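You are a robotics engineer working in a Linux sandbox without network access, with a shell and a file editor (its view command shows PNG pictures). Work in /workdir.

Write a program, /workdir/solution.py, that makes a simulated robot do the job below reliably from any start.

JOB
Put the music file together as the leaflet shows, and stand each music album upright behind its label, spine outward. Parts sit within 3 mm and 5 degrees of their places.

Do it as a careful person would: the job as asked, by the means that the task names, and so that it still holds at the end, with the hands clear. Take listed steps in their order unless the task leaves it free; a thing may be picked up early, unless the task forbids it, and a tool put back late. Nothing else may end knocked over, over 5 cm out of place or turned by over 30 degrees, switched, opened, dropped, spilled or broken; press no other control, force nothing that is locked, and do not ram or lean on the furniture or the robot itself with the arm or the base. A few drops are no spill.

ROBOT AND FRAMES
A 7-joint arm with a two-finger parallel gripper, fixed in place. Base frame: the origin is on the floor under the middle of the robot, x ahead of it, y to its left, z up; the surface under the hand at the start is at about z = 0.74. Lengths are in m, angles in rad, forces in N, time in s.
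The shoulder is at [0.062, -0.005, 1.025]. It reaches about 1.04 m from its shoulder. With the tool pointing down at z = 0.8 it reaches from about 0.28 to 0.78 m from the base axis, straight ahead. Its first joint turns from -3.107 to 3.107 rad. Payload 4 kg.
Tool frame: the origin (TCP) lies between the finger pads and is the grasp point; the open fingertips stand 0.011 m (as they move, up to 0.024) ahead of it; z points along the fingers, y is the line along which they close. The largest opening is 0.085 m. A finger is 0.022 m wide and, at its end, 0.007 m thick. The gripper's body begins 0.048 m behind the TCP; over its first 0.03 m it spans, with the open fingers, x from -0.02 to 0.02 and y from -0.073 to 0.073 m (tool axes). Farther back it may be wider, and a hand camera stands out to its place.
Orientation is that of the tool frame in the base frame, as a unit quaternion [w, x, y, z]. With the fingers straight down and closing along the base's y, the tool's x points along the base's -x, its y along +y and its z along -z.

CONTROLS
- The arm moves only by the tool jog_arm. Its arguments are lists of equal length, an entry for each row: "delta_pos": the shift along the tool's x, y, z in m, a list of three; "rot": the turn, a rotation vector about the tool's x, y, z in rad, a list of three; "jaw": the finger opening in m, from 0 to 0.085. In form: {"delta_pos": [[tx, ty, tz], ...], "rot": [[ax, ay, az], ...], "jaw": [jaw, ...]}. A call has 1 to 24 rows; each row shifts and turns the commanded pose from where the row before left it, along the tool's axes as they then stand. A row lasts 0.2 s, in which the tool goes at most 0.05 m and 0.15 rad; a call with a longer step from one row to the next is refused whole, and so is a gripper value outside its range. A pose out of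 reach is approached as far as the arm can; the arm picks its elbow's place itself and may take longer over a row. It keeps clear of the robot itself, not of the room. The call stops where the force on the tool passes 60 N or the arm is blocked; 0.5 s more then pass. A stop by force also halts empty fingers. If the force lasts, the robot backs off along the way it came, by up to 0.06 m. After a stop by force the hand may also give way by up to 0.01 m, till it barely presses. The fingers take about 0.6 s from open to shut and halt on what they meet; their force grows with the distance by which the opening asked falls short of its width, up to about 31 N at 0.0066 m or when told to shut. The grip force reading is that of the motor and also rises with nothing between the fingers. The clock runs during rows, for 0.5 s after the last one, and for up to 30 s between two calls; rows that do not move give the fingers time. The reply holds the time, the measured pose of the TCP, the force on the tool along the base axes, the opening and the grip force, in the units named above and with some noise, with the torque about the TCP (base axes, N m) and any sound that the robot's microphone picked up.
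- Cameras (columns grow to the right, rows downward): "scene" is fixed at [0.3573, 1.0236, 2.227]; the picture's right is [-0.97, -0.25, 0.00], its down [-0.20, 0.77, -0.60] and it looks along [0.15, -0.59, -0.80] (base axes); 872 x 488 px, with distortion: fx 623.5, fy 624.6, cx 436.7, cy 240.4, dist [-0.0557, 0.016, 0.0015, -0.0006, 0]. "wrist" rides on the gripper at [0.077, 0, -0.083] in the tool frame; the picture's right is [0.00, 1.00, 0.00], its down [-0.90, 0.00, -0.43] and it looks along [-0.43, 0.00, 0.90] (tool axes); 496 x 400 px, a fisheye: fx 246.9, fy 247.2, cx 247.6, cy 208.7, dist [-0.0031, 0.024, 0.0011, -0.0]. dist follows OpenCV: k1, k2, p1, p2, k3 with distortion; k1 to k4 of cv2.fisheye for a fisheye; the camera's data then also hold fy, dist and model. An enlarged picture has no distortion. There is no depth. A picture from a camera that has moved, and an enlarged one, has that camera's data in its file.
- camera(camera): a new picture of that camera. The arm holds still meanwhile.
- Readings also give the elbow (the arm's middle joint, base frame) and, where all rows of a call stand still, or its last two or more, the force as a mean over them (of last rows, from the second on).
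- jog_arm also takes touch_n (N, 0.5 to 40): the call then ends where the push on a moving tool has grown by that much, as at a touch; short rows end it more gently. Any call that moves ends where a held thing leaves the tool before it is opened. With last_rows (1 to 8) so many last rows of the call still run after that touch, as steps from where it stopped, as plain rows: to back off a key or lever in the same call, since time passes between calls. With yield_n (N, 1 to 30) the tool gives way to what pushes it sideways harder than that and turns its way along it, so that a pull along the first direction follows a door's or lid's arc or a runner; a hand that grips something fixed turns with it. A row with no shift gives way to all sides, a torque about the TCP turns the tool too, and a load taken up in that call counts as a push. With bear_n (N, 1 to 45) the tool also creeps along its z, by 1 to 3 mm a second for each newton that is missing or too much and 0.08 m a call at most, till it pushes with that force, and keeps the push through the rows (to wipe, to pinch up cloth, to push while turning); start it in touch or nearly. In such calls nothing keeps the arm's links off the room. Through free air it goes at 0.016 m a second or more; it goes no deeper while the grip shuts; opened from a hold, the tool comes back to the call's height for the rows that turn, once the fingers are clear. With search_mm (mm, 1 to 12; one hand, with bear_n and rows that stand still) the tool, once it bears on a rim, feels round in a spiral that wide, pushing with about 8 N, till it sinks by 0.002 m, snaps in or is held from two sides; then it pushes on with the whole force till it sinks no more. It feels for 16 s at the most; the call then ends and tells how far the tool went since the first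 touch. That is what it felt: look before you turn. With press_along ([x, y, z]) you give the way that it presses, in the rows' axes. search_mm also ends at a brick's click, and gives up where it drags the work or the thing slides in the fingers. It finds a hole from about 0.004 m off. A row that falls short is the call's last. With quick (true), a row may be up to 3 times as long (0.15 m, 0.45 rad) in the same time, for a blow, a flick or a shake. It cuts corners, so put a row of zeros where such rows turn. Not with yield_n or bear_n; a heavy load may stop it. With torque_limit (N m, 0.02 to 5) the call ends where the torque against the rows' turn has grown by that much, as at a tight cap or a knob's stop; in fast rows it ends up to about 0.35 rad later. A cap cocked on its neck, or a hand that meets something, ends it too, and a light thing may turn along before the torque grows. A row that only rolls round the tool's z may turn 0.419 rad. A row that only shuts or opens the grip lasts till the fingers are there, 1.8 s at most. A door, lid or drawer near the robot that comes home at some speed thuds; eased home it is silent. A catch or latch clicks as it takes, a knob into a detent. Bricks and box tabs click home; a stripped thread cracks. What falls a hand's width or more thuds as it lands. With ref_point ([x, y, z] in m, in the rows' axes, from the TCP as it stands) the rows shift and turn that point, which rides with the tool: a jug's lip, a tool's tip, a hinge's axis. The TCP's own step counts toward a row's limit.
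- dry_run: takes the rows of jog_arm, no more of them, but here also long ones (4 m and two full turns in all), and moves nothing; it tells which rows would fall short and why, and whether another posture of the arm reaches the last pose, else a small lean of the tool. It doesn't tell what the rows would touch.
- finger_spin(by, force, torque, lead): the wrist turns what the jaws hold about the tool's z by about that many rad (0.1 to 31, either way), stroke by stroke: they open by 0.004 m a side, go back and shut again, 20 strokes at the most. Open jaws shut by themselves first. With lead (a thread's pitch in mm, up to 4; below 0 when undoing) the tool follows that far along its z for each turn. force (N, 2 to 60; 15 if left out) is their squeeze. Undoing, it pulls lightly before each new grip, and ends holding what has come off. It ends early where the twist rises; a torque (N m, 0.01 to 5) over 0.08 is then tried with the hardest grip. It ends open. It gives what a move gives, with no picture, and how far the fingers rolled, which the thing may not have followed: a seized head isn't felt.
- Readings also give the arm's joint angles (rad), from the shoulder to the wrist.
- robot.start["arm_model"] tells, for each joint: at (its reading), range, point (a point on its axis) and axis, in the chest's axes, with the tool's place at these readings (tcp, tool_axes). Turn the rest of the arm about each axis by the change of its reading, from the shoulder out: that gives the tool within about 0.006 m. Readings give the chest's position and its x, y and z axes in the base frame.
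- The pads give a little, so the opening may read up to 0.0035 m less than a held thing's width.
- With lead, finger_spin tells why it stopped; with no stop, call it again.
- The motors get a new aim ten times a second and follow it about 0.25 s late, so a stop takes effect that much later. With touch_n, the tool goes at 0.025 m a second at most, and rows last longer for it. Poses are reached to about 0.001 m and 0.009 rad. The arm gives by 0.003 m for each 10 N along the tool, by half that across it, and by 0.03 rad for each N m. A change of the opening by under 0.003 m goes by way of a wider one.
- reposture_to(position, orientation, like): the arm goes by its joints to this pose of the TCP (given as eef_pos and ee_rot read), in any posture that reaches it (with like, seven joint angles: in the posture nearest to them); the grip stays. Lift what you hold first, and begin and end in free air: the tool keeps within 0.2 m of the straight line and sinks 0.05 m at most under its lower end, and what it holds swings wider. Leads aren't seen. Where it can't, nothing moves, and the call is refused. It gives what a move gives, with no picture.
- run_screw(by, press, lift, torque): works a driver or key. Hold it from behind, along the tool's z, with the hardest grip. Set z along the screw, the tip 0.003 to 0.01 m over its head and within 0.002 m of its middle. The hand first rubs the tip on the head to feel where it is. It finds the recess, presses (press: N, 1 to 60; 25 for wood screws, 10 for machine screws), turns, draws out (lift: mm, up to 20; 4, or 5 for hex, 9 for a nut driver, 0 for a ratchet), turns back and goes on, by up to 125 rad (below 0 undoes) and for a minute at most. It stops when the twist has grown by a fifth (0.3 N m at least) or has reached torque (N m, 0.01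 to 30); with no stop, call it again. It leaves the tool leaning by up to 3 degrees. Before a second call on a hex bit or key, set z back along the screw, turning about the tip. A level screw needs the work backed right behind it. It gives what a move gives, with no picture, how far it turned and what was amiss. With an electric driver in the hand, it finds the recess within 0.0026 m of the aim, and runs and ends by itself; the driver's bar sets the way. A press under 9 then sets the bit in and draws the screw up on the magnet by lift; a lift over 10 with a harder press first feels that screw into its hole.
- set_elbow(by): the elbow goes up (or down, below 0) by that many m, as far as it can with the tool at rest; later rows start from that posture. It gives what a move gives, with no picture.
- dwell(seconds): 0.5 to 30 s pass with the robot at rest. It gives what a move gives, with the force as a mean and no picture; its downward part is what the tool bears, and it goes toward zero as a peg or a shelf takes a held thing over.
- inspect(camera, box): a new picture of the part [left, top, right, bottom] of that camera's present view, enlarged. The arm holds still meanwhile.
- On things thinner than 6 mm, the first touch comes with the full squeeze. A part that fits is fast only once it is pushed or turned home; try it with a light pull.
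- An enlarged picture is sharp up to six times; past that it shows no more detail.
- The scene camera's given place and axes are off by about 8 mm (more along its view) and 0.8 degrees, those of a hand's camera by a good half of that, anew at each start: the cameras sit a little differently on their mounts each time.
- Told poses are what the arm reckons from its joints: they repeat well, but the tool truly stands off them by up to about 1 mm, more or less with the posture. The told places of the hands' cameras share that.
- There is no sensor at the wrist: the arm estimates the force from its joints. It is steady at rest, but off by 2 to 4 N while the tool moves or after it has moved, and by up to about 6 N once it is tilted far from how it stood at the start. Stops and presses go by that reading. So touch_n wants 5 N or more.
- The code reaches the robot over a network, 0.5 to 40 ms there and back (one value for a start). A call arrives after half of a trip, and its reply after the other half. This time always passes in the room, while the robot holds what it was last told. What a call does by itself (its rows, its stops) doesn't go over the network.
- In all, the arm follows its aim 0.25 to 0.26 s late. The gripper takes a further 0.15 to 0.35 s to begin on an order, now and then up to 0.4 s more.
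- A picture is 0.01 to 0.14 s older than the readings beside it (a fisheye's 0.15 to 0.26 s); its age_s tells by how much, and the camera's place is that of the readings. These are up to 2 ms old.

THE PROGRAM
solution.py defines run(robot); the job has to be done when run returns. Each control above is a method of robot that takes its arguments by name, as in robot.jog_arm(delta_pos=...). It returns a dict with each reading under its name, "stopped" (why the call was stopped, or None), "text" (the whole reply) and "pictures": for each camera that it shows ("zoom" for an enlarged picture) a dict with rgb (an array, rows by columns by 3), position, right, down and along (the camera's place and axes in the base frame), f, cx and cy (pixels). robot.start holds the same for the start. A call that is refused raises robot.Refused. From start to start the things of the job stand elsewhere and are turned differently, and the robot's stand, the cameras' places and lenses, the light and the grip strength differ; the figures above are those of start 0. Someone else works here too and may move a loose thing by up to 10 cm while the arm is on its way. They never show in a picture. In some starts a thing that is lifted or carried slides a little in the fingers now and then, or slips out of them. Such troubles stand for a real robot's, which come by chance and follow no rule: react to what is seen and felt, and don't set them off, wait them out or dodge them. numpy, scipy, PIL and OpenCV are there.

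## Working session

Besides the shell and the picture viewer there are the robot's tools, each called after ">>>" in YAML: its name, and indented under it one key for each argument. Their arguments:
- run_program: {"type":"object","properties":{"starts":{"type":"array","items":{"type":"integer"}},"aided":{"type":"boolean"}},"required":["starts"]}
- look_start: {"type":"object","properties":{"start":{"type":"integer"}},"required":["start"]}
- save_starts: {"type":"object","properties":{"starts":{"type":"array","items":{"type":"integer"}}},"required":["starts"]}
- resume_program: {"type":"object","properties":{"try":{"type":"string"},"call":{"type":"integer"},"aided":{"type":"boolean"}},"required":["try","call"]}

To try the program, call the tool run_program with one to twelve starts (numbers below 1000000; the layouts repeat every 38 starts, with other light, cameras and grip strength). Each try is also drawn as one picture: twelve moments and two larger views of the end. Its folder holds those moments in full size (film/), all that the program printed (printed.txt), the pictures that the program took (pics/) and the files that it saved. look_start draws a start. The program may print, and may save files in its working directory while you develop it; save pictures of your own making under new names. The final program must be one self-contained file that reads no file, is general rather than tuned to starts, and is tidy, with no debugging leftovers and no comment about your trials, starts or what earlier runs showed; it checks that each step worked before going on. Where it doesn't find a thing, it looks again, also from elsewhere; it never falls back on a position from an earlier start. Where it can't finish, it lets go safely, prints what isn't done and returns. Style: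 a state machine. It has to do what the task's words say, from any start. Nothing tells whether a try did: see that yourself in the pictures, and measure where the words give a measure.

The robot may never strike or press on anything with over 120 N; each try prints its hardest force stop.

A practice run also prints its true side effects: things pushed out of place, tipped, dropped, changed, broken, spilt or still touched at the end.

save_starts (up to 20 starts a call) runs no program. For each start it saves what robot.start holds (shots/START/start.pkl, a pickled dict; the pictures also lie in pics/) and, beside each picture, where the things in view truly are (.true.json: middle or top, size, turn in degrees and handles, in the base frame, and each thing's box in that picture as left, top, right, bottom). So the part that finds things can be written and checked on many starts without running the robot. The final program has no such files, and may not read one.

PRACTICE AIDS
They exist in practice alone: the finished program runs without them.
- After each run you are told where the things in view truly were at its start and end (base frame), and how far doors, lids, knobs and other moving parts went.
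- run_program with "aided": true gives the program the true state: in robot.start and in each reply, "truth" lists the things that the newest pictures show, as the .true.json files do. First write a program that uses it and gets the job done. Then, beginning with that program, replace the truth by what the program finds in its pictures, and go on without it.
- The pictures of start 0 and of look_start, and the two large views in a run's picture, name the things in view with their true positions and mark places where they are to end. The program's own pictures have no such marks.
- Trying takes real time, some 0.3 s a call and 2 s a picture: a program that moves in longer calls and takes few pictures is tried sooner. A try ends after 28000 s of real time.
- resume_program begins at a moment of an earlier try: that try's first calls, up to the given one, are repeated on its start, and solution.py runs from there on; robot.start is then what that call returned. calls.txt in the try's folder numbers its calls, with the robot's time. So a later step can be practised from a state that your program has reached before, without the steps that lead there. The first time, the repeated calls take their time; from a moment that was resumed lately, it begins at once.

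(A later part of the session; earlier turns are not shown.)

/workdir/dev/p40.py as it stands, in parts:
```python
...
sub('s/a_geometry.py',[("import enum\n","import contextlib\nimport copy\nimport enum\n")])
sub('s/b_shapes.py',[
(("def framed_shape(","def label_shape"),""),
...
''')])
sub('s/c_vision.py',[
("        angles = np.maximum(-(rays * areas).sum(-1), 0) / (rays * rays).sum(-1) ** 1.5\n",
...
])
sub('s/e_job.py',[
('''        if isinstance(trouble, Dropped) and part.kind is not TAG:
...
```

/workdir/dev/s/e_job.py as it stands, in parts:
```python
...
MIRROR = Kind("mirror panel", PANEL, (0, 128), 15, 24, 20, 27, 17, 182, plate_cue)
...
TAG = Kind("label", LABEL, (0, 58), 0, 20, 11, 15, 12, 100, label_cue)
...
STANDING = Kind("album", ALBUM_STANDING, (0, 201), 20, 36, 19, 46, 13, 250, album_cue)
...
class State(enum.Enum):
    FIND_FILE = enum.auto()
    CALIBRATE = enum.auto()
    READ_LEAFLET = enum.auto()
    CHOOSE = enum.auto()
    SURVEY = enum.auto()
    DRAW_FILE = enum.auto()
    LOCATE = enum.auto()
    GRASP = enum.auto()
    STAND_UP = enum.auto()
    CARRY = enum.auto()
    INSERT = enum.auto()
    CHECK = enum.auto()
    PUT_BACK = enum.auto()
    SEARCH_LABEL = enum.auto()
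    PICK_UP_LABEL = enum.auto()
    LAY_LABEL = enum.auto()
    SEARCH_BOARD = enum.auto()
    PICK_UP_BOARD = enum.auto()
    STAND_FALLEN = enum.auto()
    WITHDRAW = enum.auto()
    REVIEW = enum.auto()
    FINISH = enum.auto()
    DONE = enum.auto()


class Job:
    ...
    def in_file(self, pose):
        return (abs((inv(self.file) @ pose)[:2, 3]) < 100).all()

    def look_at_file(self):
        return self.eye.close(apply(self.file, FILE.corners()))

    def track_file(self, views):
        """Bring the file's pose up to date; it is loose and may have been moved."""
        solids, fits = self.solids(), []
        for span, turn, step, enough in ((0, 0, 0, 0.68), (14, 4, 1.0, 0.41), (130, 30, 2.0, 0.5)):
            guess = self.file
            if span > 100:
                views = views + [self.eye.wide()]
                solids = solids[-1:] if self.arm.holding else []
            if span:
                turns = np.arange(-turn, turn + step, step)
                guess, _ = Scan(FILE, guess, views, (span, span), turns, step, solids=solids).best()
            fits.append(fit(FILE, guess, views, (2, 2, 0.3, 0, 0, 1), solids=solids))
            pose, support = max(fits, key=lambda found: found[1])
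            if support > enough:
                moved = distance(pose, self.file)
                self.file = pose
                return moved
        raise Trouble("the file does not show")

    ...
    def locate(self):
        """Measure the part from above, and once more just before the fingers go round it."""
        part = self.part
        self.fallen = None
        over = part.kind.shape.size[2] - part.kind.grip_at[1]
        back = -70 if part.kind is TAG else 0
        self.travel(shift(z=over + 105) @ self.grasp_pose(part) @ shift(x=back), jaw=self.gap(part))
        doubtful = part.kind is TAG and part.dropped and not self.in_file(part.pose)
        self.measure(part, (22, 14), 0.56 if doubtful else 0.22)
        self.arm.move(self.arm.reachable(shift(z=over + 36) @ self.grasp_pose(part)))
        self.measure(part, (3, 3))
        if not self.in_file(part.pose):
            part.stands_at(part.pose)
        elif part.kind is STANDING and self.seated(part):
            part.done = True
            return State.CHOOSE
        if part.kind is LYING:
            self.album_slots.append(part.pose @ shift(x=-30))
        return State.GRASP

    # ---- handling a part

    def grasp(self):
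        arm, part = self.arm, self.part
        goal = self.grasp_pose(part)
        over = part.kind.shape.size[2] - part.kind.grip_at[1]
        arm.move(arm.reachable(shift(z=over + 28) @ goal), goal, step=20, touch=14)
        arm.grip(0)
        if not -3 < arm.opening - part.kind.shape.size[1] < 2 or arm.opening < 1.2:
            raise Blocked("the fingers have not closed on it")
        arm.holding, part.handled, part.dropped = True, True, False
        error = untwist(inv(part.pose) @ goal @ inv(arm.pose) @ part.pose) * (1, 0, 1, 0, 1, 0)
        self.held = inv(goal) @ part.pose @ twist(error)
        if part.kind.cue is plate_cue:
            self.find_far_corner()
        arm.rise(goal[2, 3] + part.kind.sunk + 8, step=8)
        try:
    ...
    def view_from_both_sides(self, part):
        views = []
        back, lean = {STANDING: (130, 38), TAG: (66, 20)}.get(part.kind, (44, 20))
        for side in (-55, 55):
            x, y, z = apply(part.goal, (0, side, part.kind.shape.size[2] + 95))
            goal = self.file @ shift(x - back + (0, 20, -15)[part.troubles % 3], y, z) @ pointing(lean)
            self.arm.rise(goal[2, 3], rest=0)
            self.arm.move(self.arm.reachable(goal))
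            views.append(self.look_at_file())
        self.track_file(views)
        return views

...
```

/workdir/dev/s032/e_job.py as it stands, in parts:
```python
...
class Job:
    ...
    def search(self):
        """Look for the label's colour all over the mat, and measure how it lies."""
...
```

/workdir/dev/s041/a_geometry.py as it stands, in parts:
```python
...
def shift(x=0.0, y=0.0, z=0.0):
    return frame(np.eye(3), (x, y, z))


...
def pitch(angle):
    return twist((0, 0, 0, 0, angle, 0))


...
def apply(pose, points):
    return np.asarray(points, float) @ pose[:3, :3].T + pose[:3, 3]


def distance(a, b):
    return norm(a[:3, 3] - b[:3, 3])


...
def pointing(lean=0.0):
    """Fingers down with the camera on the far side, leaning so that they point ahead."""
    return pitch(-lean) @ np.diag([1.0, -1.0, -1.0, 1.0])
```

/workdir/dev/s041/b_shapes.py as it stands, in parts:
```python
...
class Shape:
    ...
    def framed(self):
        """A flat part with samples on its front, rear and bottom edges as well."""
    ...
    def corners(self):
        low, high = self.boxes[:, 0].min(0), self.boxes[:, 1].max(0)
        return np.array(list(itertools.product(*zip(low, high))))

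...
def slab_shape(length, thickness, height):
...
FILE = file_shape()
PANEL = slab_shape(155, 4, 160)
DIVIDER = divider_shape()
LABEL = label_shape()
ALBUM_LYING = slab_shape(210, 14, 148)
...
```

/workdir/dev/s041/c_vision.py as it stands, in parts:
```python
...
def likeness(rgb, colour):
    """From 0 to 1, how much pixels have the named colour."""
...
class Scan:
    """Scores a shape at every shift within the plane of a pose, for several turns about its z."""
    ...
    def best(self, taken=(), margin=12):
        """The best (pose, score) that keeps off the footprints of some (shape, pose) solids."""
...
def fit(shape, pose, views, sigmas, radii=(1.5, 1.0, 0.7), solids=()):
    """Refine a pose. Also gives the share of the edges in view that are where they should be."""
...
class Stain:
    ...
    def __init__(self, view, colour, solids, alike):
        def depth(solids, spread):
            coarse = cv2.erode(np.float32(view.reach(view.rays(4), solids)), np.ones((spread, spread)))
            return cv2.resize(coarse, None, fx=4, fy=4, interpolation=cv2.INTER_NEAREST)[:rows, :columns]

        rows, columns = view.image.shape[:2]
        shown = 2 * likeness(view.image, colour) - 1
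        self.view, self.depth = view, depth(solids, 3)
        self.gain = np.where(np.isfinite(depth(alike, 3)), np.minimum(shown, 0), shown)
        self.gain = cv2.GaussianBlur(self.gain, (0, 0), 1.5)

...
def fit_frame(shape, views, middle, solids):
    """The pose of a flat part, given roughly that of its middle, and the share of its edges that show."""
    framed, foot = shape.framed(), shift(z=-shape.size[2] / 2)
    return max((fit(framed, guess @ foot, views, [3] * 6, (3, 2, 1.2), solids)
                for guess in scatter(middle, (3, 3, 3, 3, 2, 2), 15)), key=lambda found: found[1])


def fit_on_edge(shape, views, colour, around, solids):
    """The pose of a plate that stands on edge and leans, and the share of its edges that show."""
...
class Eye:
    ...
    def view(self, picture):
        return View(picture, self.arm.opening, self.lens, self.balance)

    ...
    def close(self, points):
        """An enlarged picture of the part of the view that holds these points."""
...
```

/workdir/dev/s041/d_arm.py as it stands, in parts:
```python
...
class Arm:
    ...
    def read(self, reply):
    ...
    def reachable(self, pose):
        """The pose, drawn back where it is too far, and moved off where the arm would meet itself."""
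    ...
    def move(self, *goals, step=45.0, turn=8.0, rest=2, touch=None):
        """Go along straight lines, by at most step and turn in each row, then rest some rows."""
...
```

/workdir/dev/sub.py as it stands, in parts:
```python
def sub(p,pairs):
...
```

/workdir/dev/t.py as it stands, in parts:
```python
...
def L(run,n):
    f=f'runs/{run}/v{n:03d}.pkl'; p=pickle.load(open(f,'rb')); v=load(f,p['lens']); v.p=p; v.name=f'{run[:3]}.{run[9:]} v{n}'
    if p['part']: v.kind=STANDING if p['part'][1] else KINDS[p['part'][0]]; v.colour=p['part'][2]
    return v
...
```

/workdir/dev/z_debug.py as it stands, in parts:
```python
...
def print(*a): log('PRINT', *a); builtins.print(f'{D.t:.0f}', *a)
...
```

View /workdir/pics/a.png

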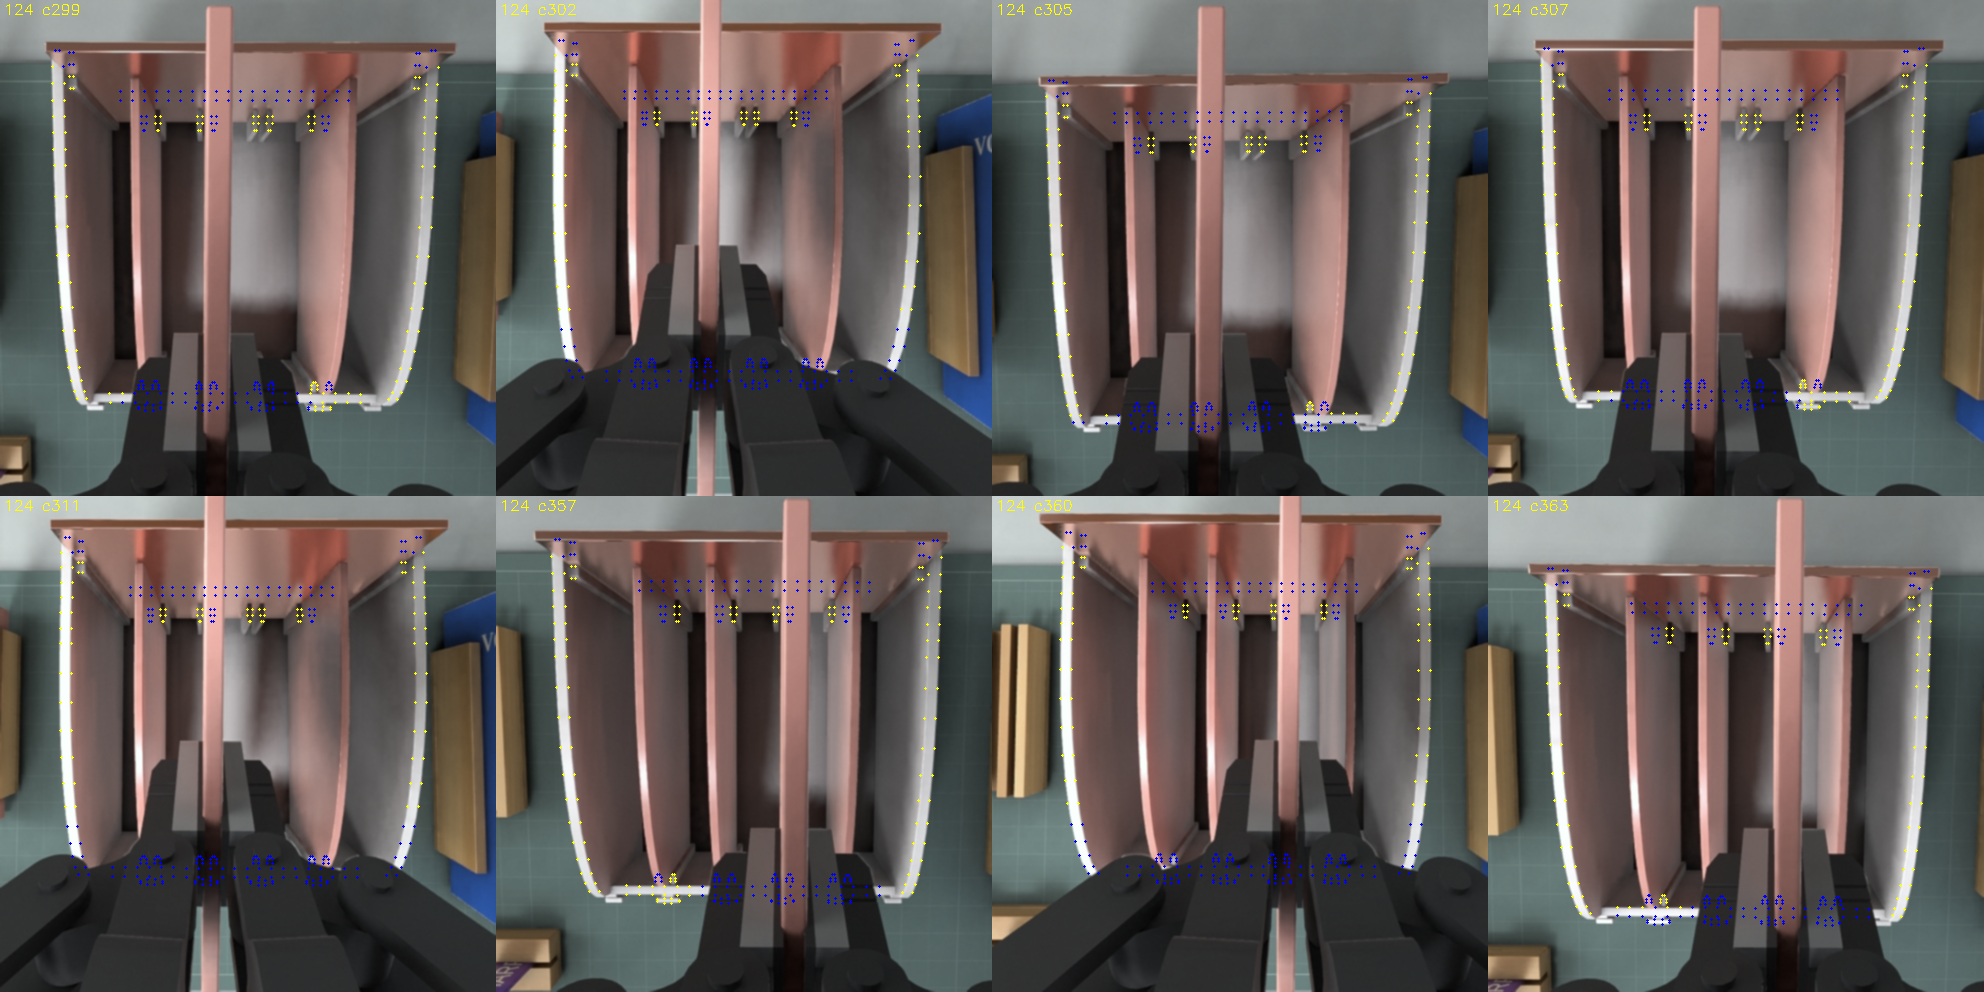

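```bash
cd /workdir/dev; cp -r s s042; head -30 t40.py; python3 - <<'EOF'
from sub import sub
sub('s/b_shapes.py',[
('''PANEL = slab_shape(155, 4, 160)
''','''PANEL = slab_shape(155, 4, 160)
PANEL_ON_SIDE = slab_shape(160, 4, 155)
''')])
sub('s/c_vision.py',[
('''        shown = 2 * likeness(view.image, colour) - 1
''','''        shown = 2 * likeness(view.image, colour) - 1
        if colour == "copper":      # a mirror's glare speaks neither for it nor against it
            shown = np.maximum(shown, np.clip((view.image.max(2) - 240) / 15, -1, 0))
'''),
('''    framed, foot = shape.framed(), shift(z=-shape.size[2] / 2)
    return max((fit(framed, guess @ foot, views, [3] * 6, (3, 2, 1.2), solids)
                for guess in scatter(middle, (3, 3, 3, 3, 2, 2), 15)), key=lambda found: found[1])
''','''    framed, foot = shape.framed(), shift(z=-shape.size[2] / 2)
    spins = (0, 90) if shape is PANEL else (0,)     # it is nearly square
    return max((fit(framed, guess @ pitch(spin) @ foot, views, [3] * 6, (3, 2, 1.2), solids)
                for guess in scatter(middle, (3, 3, 3, 3, 2, 2), 15) for spin in spins),
               key=lambda found: found[1])
'''),
])
sub('s/e_job.py',[
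('''    LOCATE = enum.auto()
''','''    LOCATE = enum.auto()
    GAUGE_PANEL = enum.auto()
'''),
('''    def look_at_file(self):
        return self.eye.close(apply(self.file, FILE.corners()))
''','''    def look_at_file(self, *more):
        return self.eye.close(apply(self.file, [*FILE.corners(), *more]))
'''),
('''        """Bring the file's pose up to date; it is loose and may have been moved."""
        solids, fits = self.solids(), []
''','''        """Bring the file's pose up to date; it is loose and may have been moved."""
        def unmoved(pose):
            return distance(pose, self.file) < 2

        solids, fits = self.solids(), []
'''),
('''            pose, support = max(fits, key=lambda found: found[1])
            if support > enough:
''','''            pose, support = max(fits, key=lambda found: found[1] + 0.1 * unmoved(found[0]))
            if support > (0.3 if span > 100 and unmoved(pose) else enough):
'''),
('''            self.album_slots.append(part.pose @ shift(x=-30))
        return State.GRASP
''','''            self.album_slots.append(part.pose @ shift(x=-30))
        doubtful = part.kind is MIRROR and part.handled and not self.in_file(part.pose)
        return State.GAUGE_PANEL if doubtful else State.GRASP

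    def gauge_panel(self):
        """The panel is nearly square. Its height, seen from both sides, tells if it is on its side."""
        def merit(shape):
            pose, score = Scan(shape, stand, views, (5, 5), np.arange(-1.5, 1.6, 0.5), 0.5).best()
            return score + fit(shape, pose, views, (1, 1, 0, 0, 0, 1), radii=(0.8, 0.6))[1]

        stand, views = self.part.pose, []
        for side in (-55, 55):
            self.arm.move(self.arm.reachable(stand @ shift(-44, side, 255) @ pointing(20)))
            views.append(self.eye.close(apply(stand, [(-95, 0, 160), (95, 0, 160)])))
        if merit(PANEL) > merit(PANEL_ON_SIDE):
            return State.GRASP
        self.fallen = stand @ shift(z=77.5) @ pitch(90) @ shift(z=-80)
        return State.PICK_UP_BOARD
'''),
('''        back, lean = {STANDING: (130, 38), TAG: (66, 20)}.get(part.kind, (44, 20))
''','''        back, lean = {STANDING: (130, 38), TAG: (66, 20)}.get(part.kind, (44, 20))
        heads = itertools.product((-80, 80), (-71, 71), (222,) if part.kind is STANDING else ())
        heads = list(heads)
'''),
('''            views.append(self.look_at_file())
        self.track_file(views)
''','''            views.append(self.look_at_file(*heads))
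        self.track_file(views)
'''),
])
sub('s/e_job.py',[
('''        heads = itertools.product((-80, 80), (-71, 71), (222,) if part.kind is STANDING else ())
        heads = list(heads)
''','''        heads = [(x, y, 222) for x in (-80, 80) for y in (-71, 71) if part.kind is STANDING]
''')])
EOF
cd /workdir; cat > dev/t47.py <<'EOF'
exec(open('/workdir/dev/t.py').read())
import re
for d in sorted(glob.glob('runs/041_start*')):
    lines=open(d+'/log.txt').read().split('\n'); run=d[5:]; out=run
    l=next(l for l in lines if 'verify copper' in l); n=int(re.search(r' v(\d+)',l).group(1))
    views=[L(run,n-1),L(run,n)]; p=views[1].p; stand=p['file']@p['parts'][0][3]
    def merit(shape):
        pose, score = Scan(shape, stand, views, (5, 5), np.arange(-1.5, 1.6, 0.5), 0.5).best()
        return round(score,2), round(float(fit(shape, pose, views, (1, 1, 0, 0, 0, 1), radii=(0.8, 0.6))[1]),2)
    print(run,merit(PANEL),merit(PANEL_ON_SIDE),merit(slab_shape(150,4,165)),flush=True)
EOF
python3 dev/t47.py
```

```text
exec(open('/workdir/dev/t25.py').read().split("if __name__")[0])
run,n,start=sys.argv[1],int(sys.argv[2]),sys.argv[3]
job=job_at(run,n,start); job.part=[q for q in job.parts if q.kind is TAG and q.pose is None][0]
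job.rack=job.holder(MIRROR.name,WALL.name)
R=Relief(job.file,job.surroundings()); Relief=lambda *a:R
_hp=hand_points; import functools; hand_points=functools.lru_cache(None)(_hp)
def chain(mid):
    out=''
    for k in range(4):
        job.fallen=mid@shift(z=-31)
        try: g,w,s=job.plan_label_grip()
        except Trouble: return out+'X'
        out+={3:'f',24:'e',62:'n'}[int(w)]
        if s is State.STAND_FALLEN: return out
        bed=job.first_place(job.beds(),inv(g)@job.fallen,hand_points(w+10))@shift(z=31)
        if abs(bed[2,1])>0.9: mid=bed
        else:
            c=bed[:3,3].copy(); c[2]=job.file[2,3]+32.5; z=bed[:3,2]
            mid=shift(*c)@yaw(np.degrees(np.arctan2(-z[0],z[1])))@roll(-90)
    return out+'?'
np.set_printoptions(precision=0)
for x,y in ((-150,0),(-130,-10),(-118,-10),(-105,40),(-60,125),(-115,200)):
    for name,base in (('flat',lambda t:shift(x,y,1.5)@yaw(t)@roll(-90)),('edge',lambda t:shift(x,y,12)@yaw(t+90)@pitch(90))):
        res=[]
        for t in range(0,360,30):
            m=job.file@base(t)
            free=R.clearance(m,LABEL.corners()-(0,0,31))>-0.5
            res.append(chain(m) if free else '-')
        print(x,y,name,' '.join(f'{r:4s}' for r in res),flush=True)
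041_start112 (0.5, 0.74) (0.43, 0.56) (0.42, 0.7)
041_start113 (0.65, 0.95) (0.45, 0.68) (0.44, 0.71)
041_start114 (0.53, 0.79) (0.39, 0.56) (0.42, 0.68)
041_start115 (0.56, 0.88) (0.39, 0.52) (0.4, 0.62)
041_start116 (0.53, 0.71) (0.47, 0.44) (0.45, 0.77)
041_start117 (0.57, 0.82) (0.45, 0.71) (0.46, 0.74)
041_start118 (0.63, 0.95) (0.45, 0.57) (0.44, 0.68)
041_start119 (0.6, 0.84) (0.42, 0.51) (0.44, 0.72)
041_start120 (0.5, 0.73) (0.38, 0.6) (0.4, 0.76)
041_start121 (0.62, 0.97) (0.42, 0.5) (0.41, 0.66)
041_start122 (0.58, 0.79) (0.43, 0.49) (0.44, 0.71)
041_start145 (0.57, 0.72) (0.45, 0.52) (0.48, 0.74)
```

```bash
cd /workdir; ls dev/s dev/s042; wc -l dev/s/*.py; diff -r dev/s042 dev/s | head -300
```

```text
dev/s:
a_geometry.py
b_shapes.py
c_vision.py
d_arm.py
e_job.py

dev/s042:
a_geometry.py
b_shapes.py
c_vision.py
d_arm.py
e_job.py
    81 dev/s/a_geometry.py
   176 dev/s/b_shapes.py
   530 dev/s/c_vision.py
   267 dev/s/d_arm.py
  1035 dev/s/e_job.py
  2089 total
diff -r dev/s042/b_shapes.py dev/s/b_shapes.py
159a160
> PANEL_ON_SIDE = slab_shape(160, 4, 155)
diff -r dev/s042/c_vision.py dev/s/c_vision.py
388a389,390
>         if colour == "copper":      # a mirror's glare speaks neither for it nor against it
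>             shown = np.maximum(shown, np.clip((view.image.max(2) - 240) / 15, -1, 0))
461,462c463,466
<     return max((fit(framed, guess @ foot, views, [3] * 6, (3, 2, 1.2), solids)
<                 for guess in scatter(middle, (3, 3, 3, 3, 2, 2), 15)), key=lambda found: found[1])
---
>     spins = (0, 90) if shape is PANEL else (0,)     # it is nearly square
>     return max((fit(framed, guess @ pitch(spin) @ foot, views, [3] * 6, (3, 2, 1.2), solids)
>                 for guess in scatter(middle, (3, 3, 3, 3, 2, 2), 15) for spin in spins),
>                key=lambda found: found[1])
diff -r dev/s042/e_job.py dev/s/e_job.py
63a64
>     GAUGE_PANEL = enum.auto()
190,191c191,192
<     def look_at_file(self):
<         return self.eye.close(apply(self.file, FILE.corners()))
---
>     def look_at_file(self, *more):
>         return self.eye.close(apply(self.file, [*FILE.corners(), *more]))
194a196,198
>         def unmoved(pose):
>             return distance(pose, self.file) < 2
> 
205,206c209,210
<             pose, support = max(fits, key=lambda found: found[1])
<             if support > enough:
---
>             pose, support = max(fits, key=lambda found: found[1] + 0.1 * unmoved(found[0]))
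>             if support > (0.3 if span > 100 and unmoved(pose) else enough):
517c521,537
<         return State.GRASP
---
>         doubtful = part.kind is MIRROR and part.handled and not self.in_file(part.pose)
>         return State.GAUGE_PANEL if doubtful else State.GRASP
> 
>     def gauge_panel(self):
>         """The panel is nearly square. Its height, seen from both sides, tells if it is on its side."""
>         def merit(shape):
>             pose, score = Scan(shape, stand, views, (5, 5), np.arange(-1.5, 1.6, 0.5), 0.5).best()
>             return score + fit(shape, pose, views, (1, 1, 0, 0, 0, 1), radii=(0.8, 0.6))[1]
> 
>         stand, views = self.part.pose, []
>         for side in (-55, 55):
>             self.arm.move(self.arm.reachable(stand @ shift(-44, side, 255) @ pointing(20)))
>             views.append(self.eye.close(apply(stand, [(-95, 0, 160), (95, 0, 160)])))
>         if merit(PANEL) > merit(PANEL_ON_SIDE):
>             return State.GRASP
>         self.fallen = stand @ shift(z=77.5) @ pitch(90) @ shift(z=-80)
>         return State.PICK_UP_BOARD
676a697
>         heads = [(x, y, 222) for x in (-80, 80) for y in (-71, 71) if part.kind is STANDING]
682c703
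<             views.append(self.look_at_file())
---
>             views.append(self.look_at_file(*heads))
```

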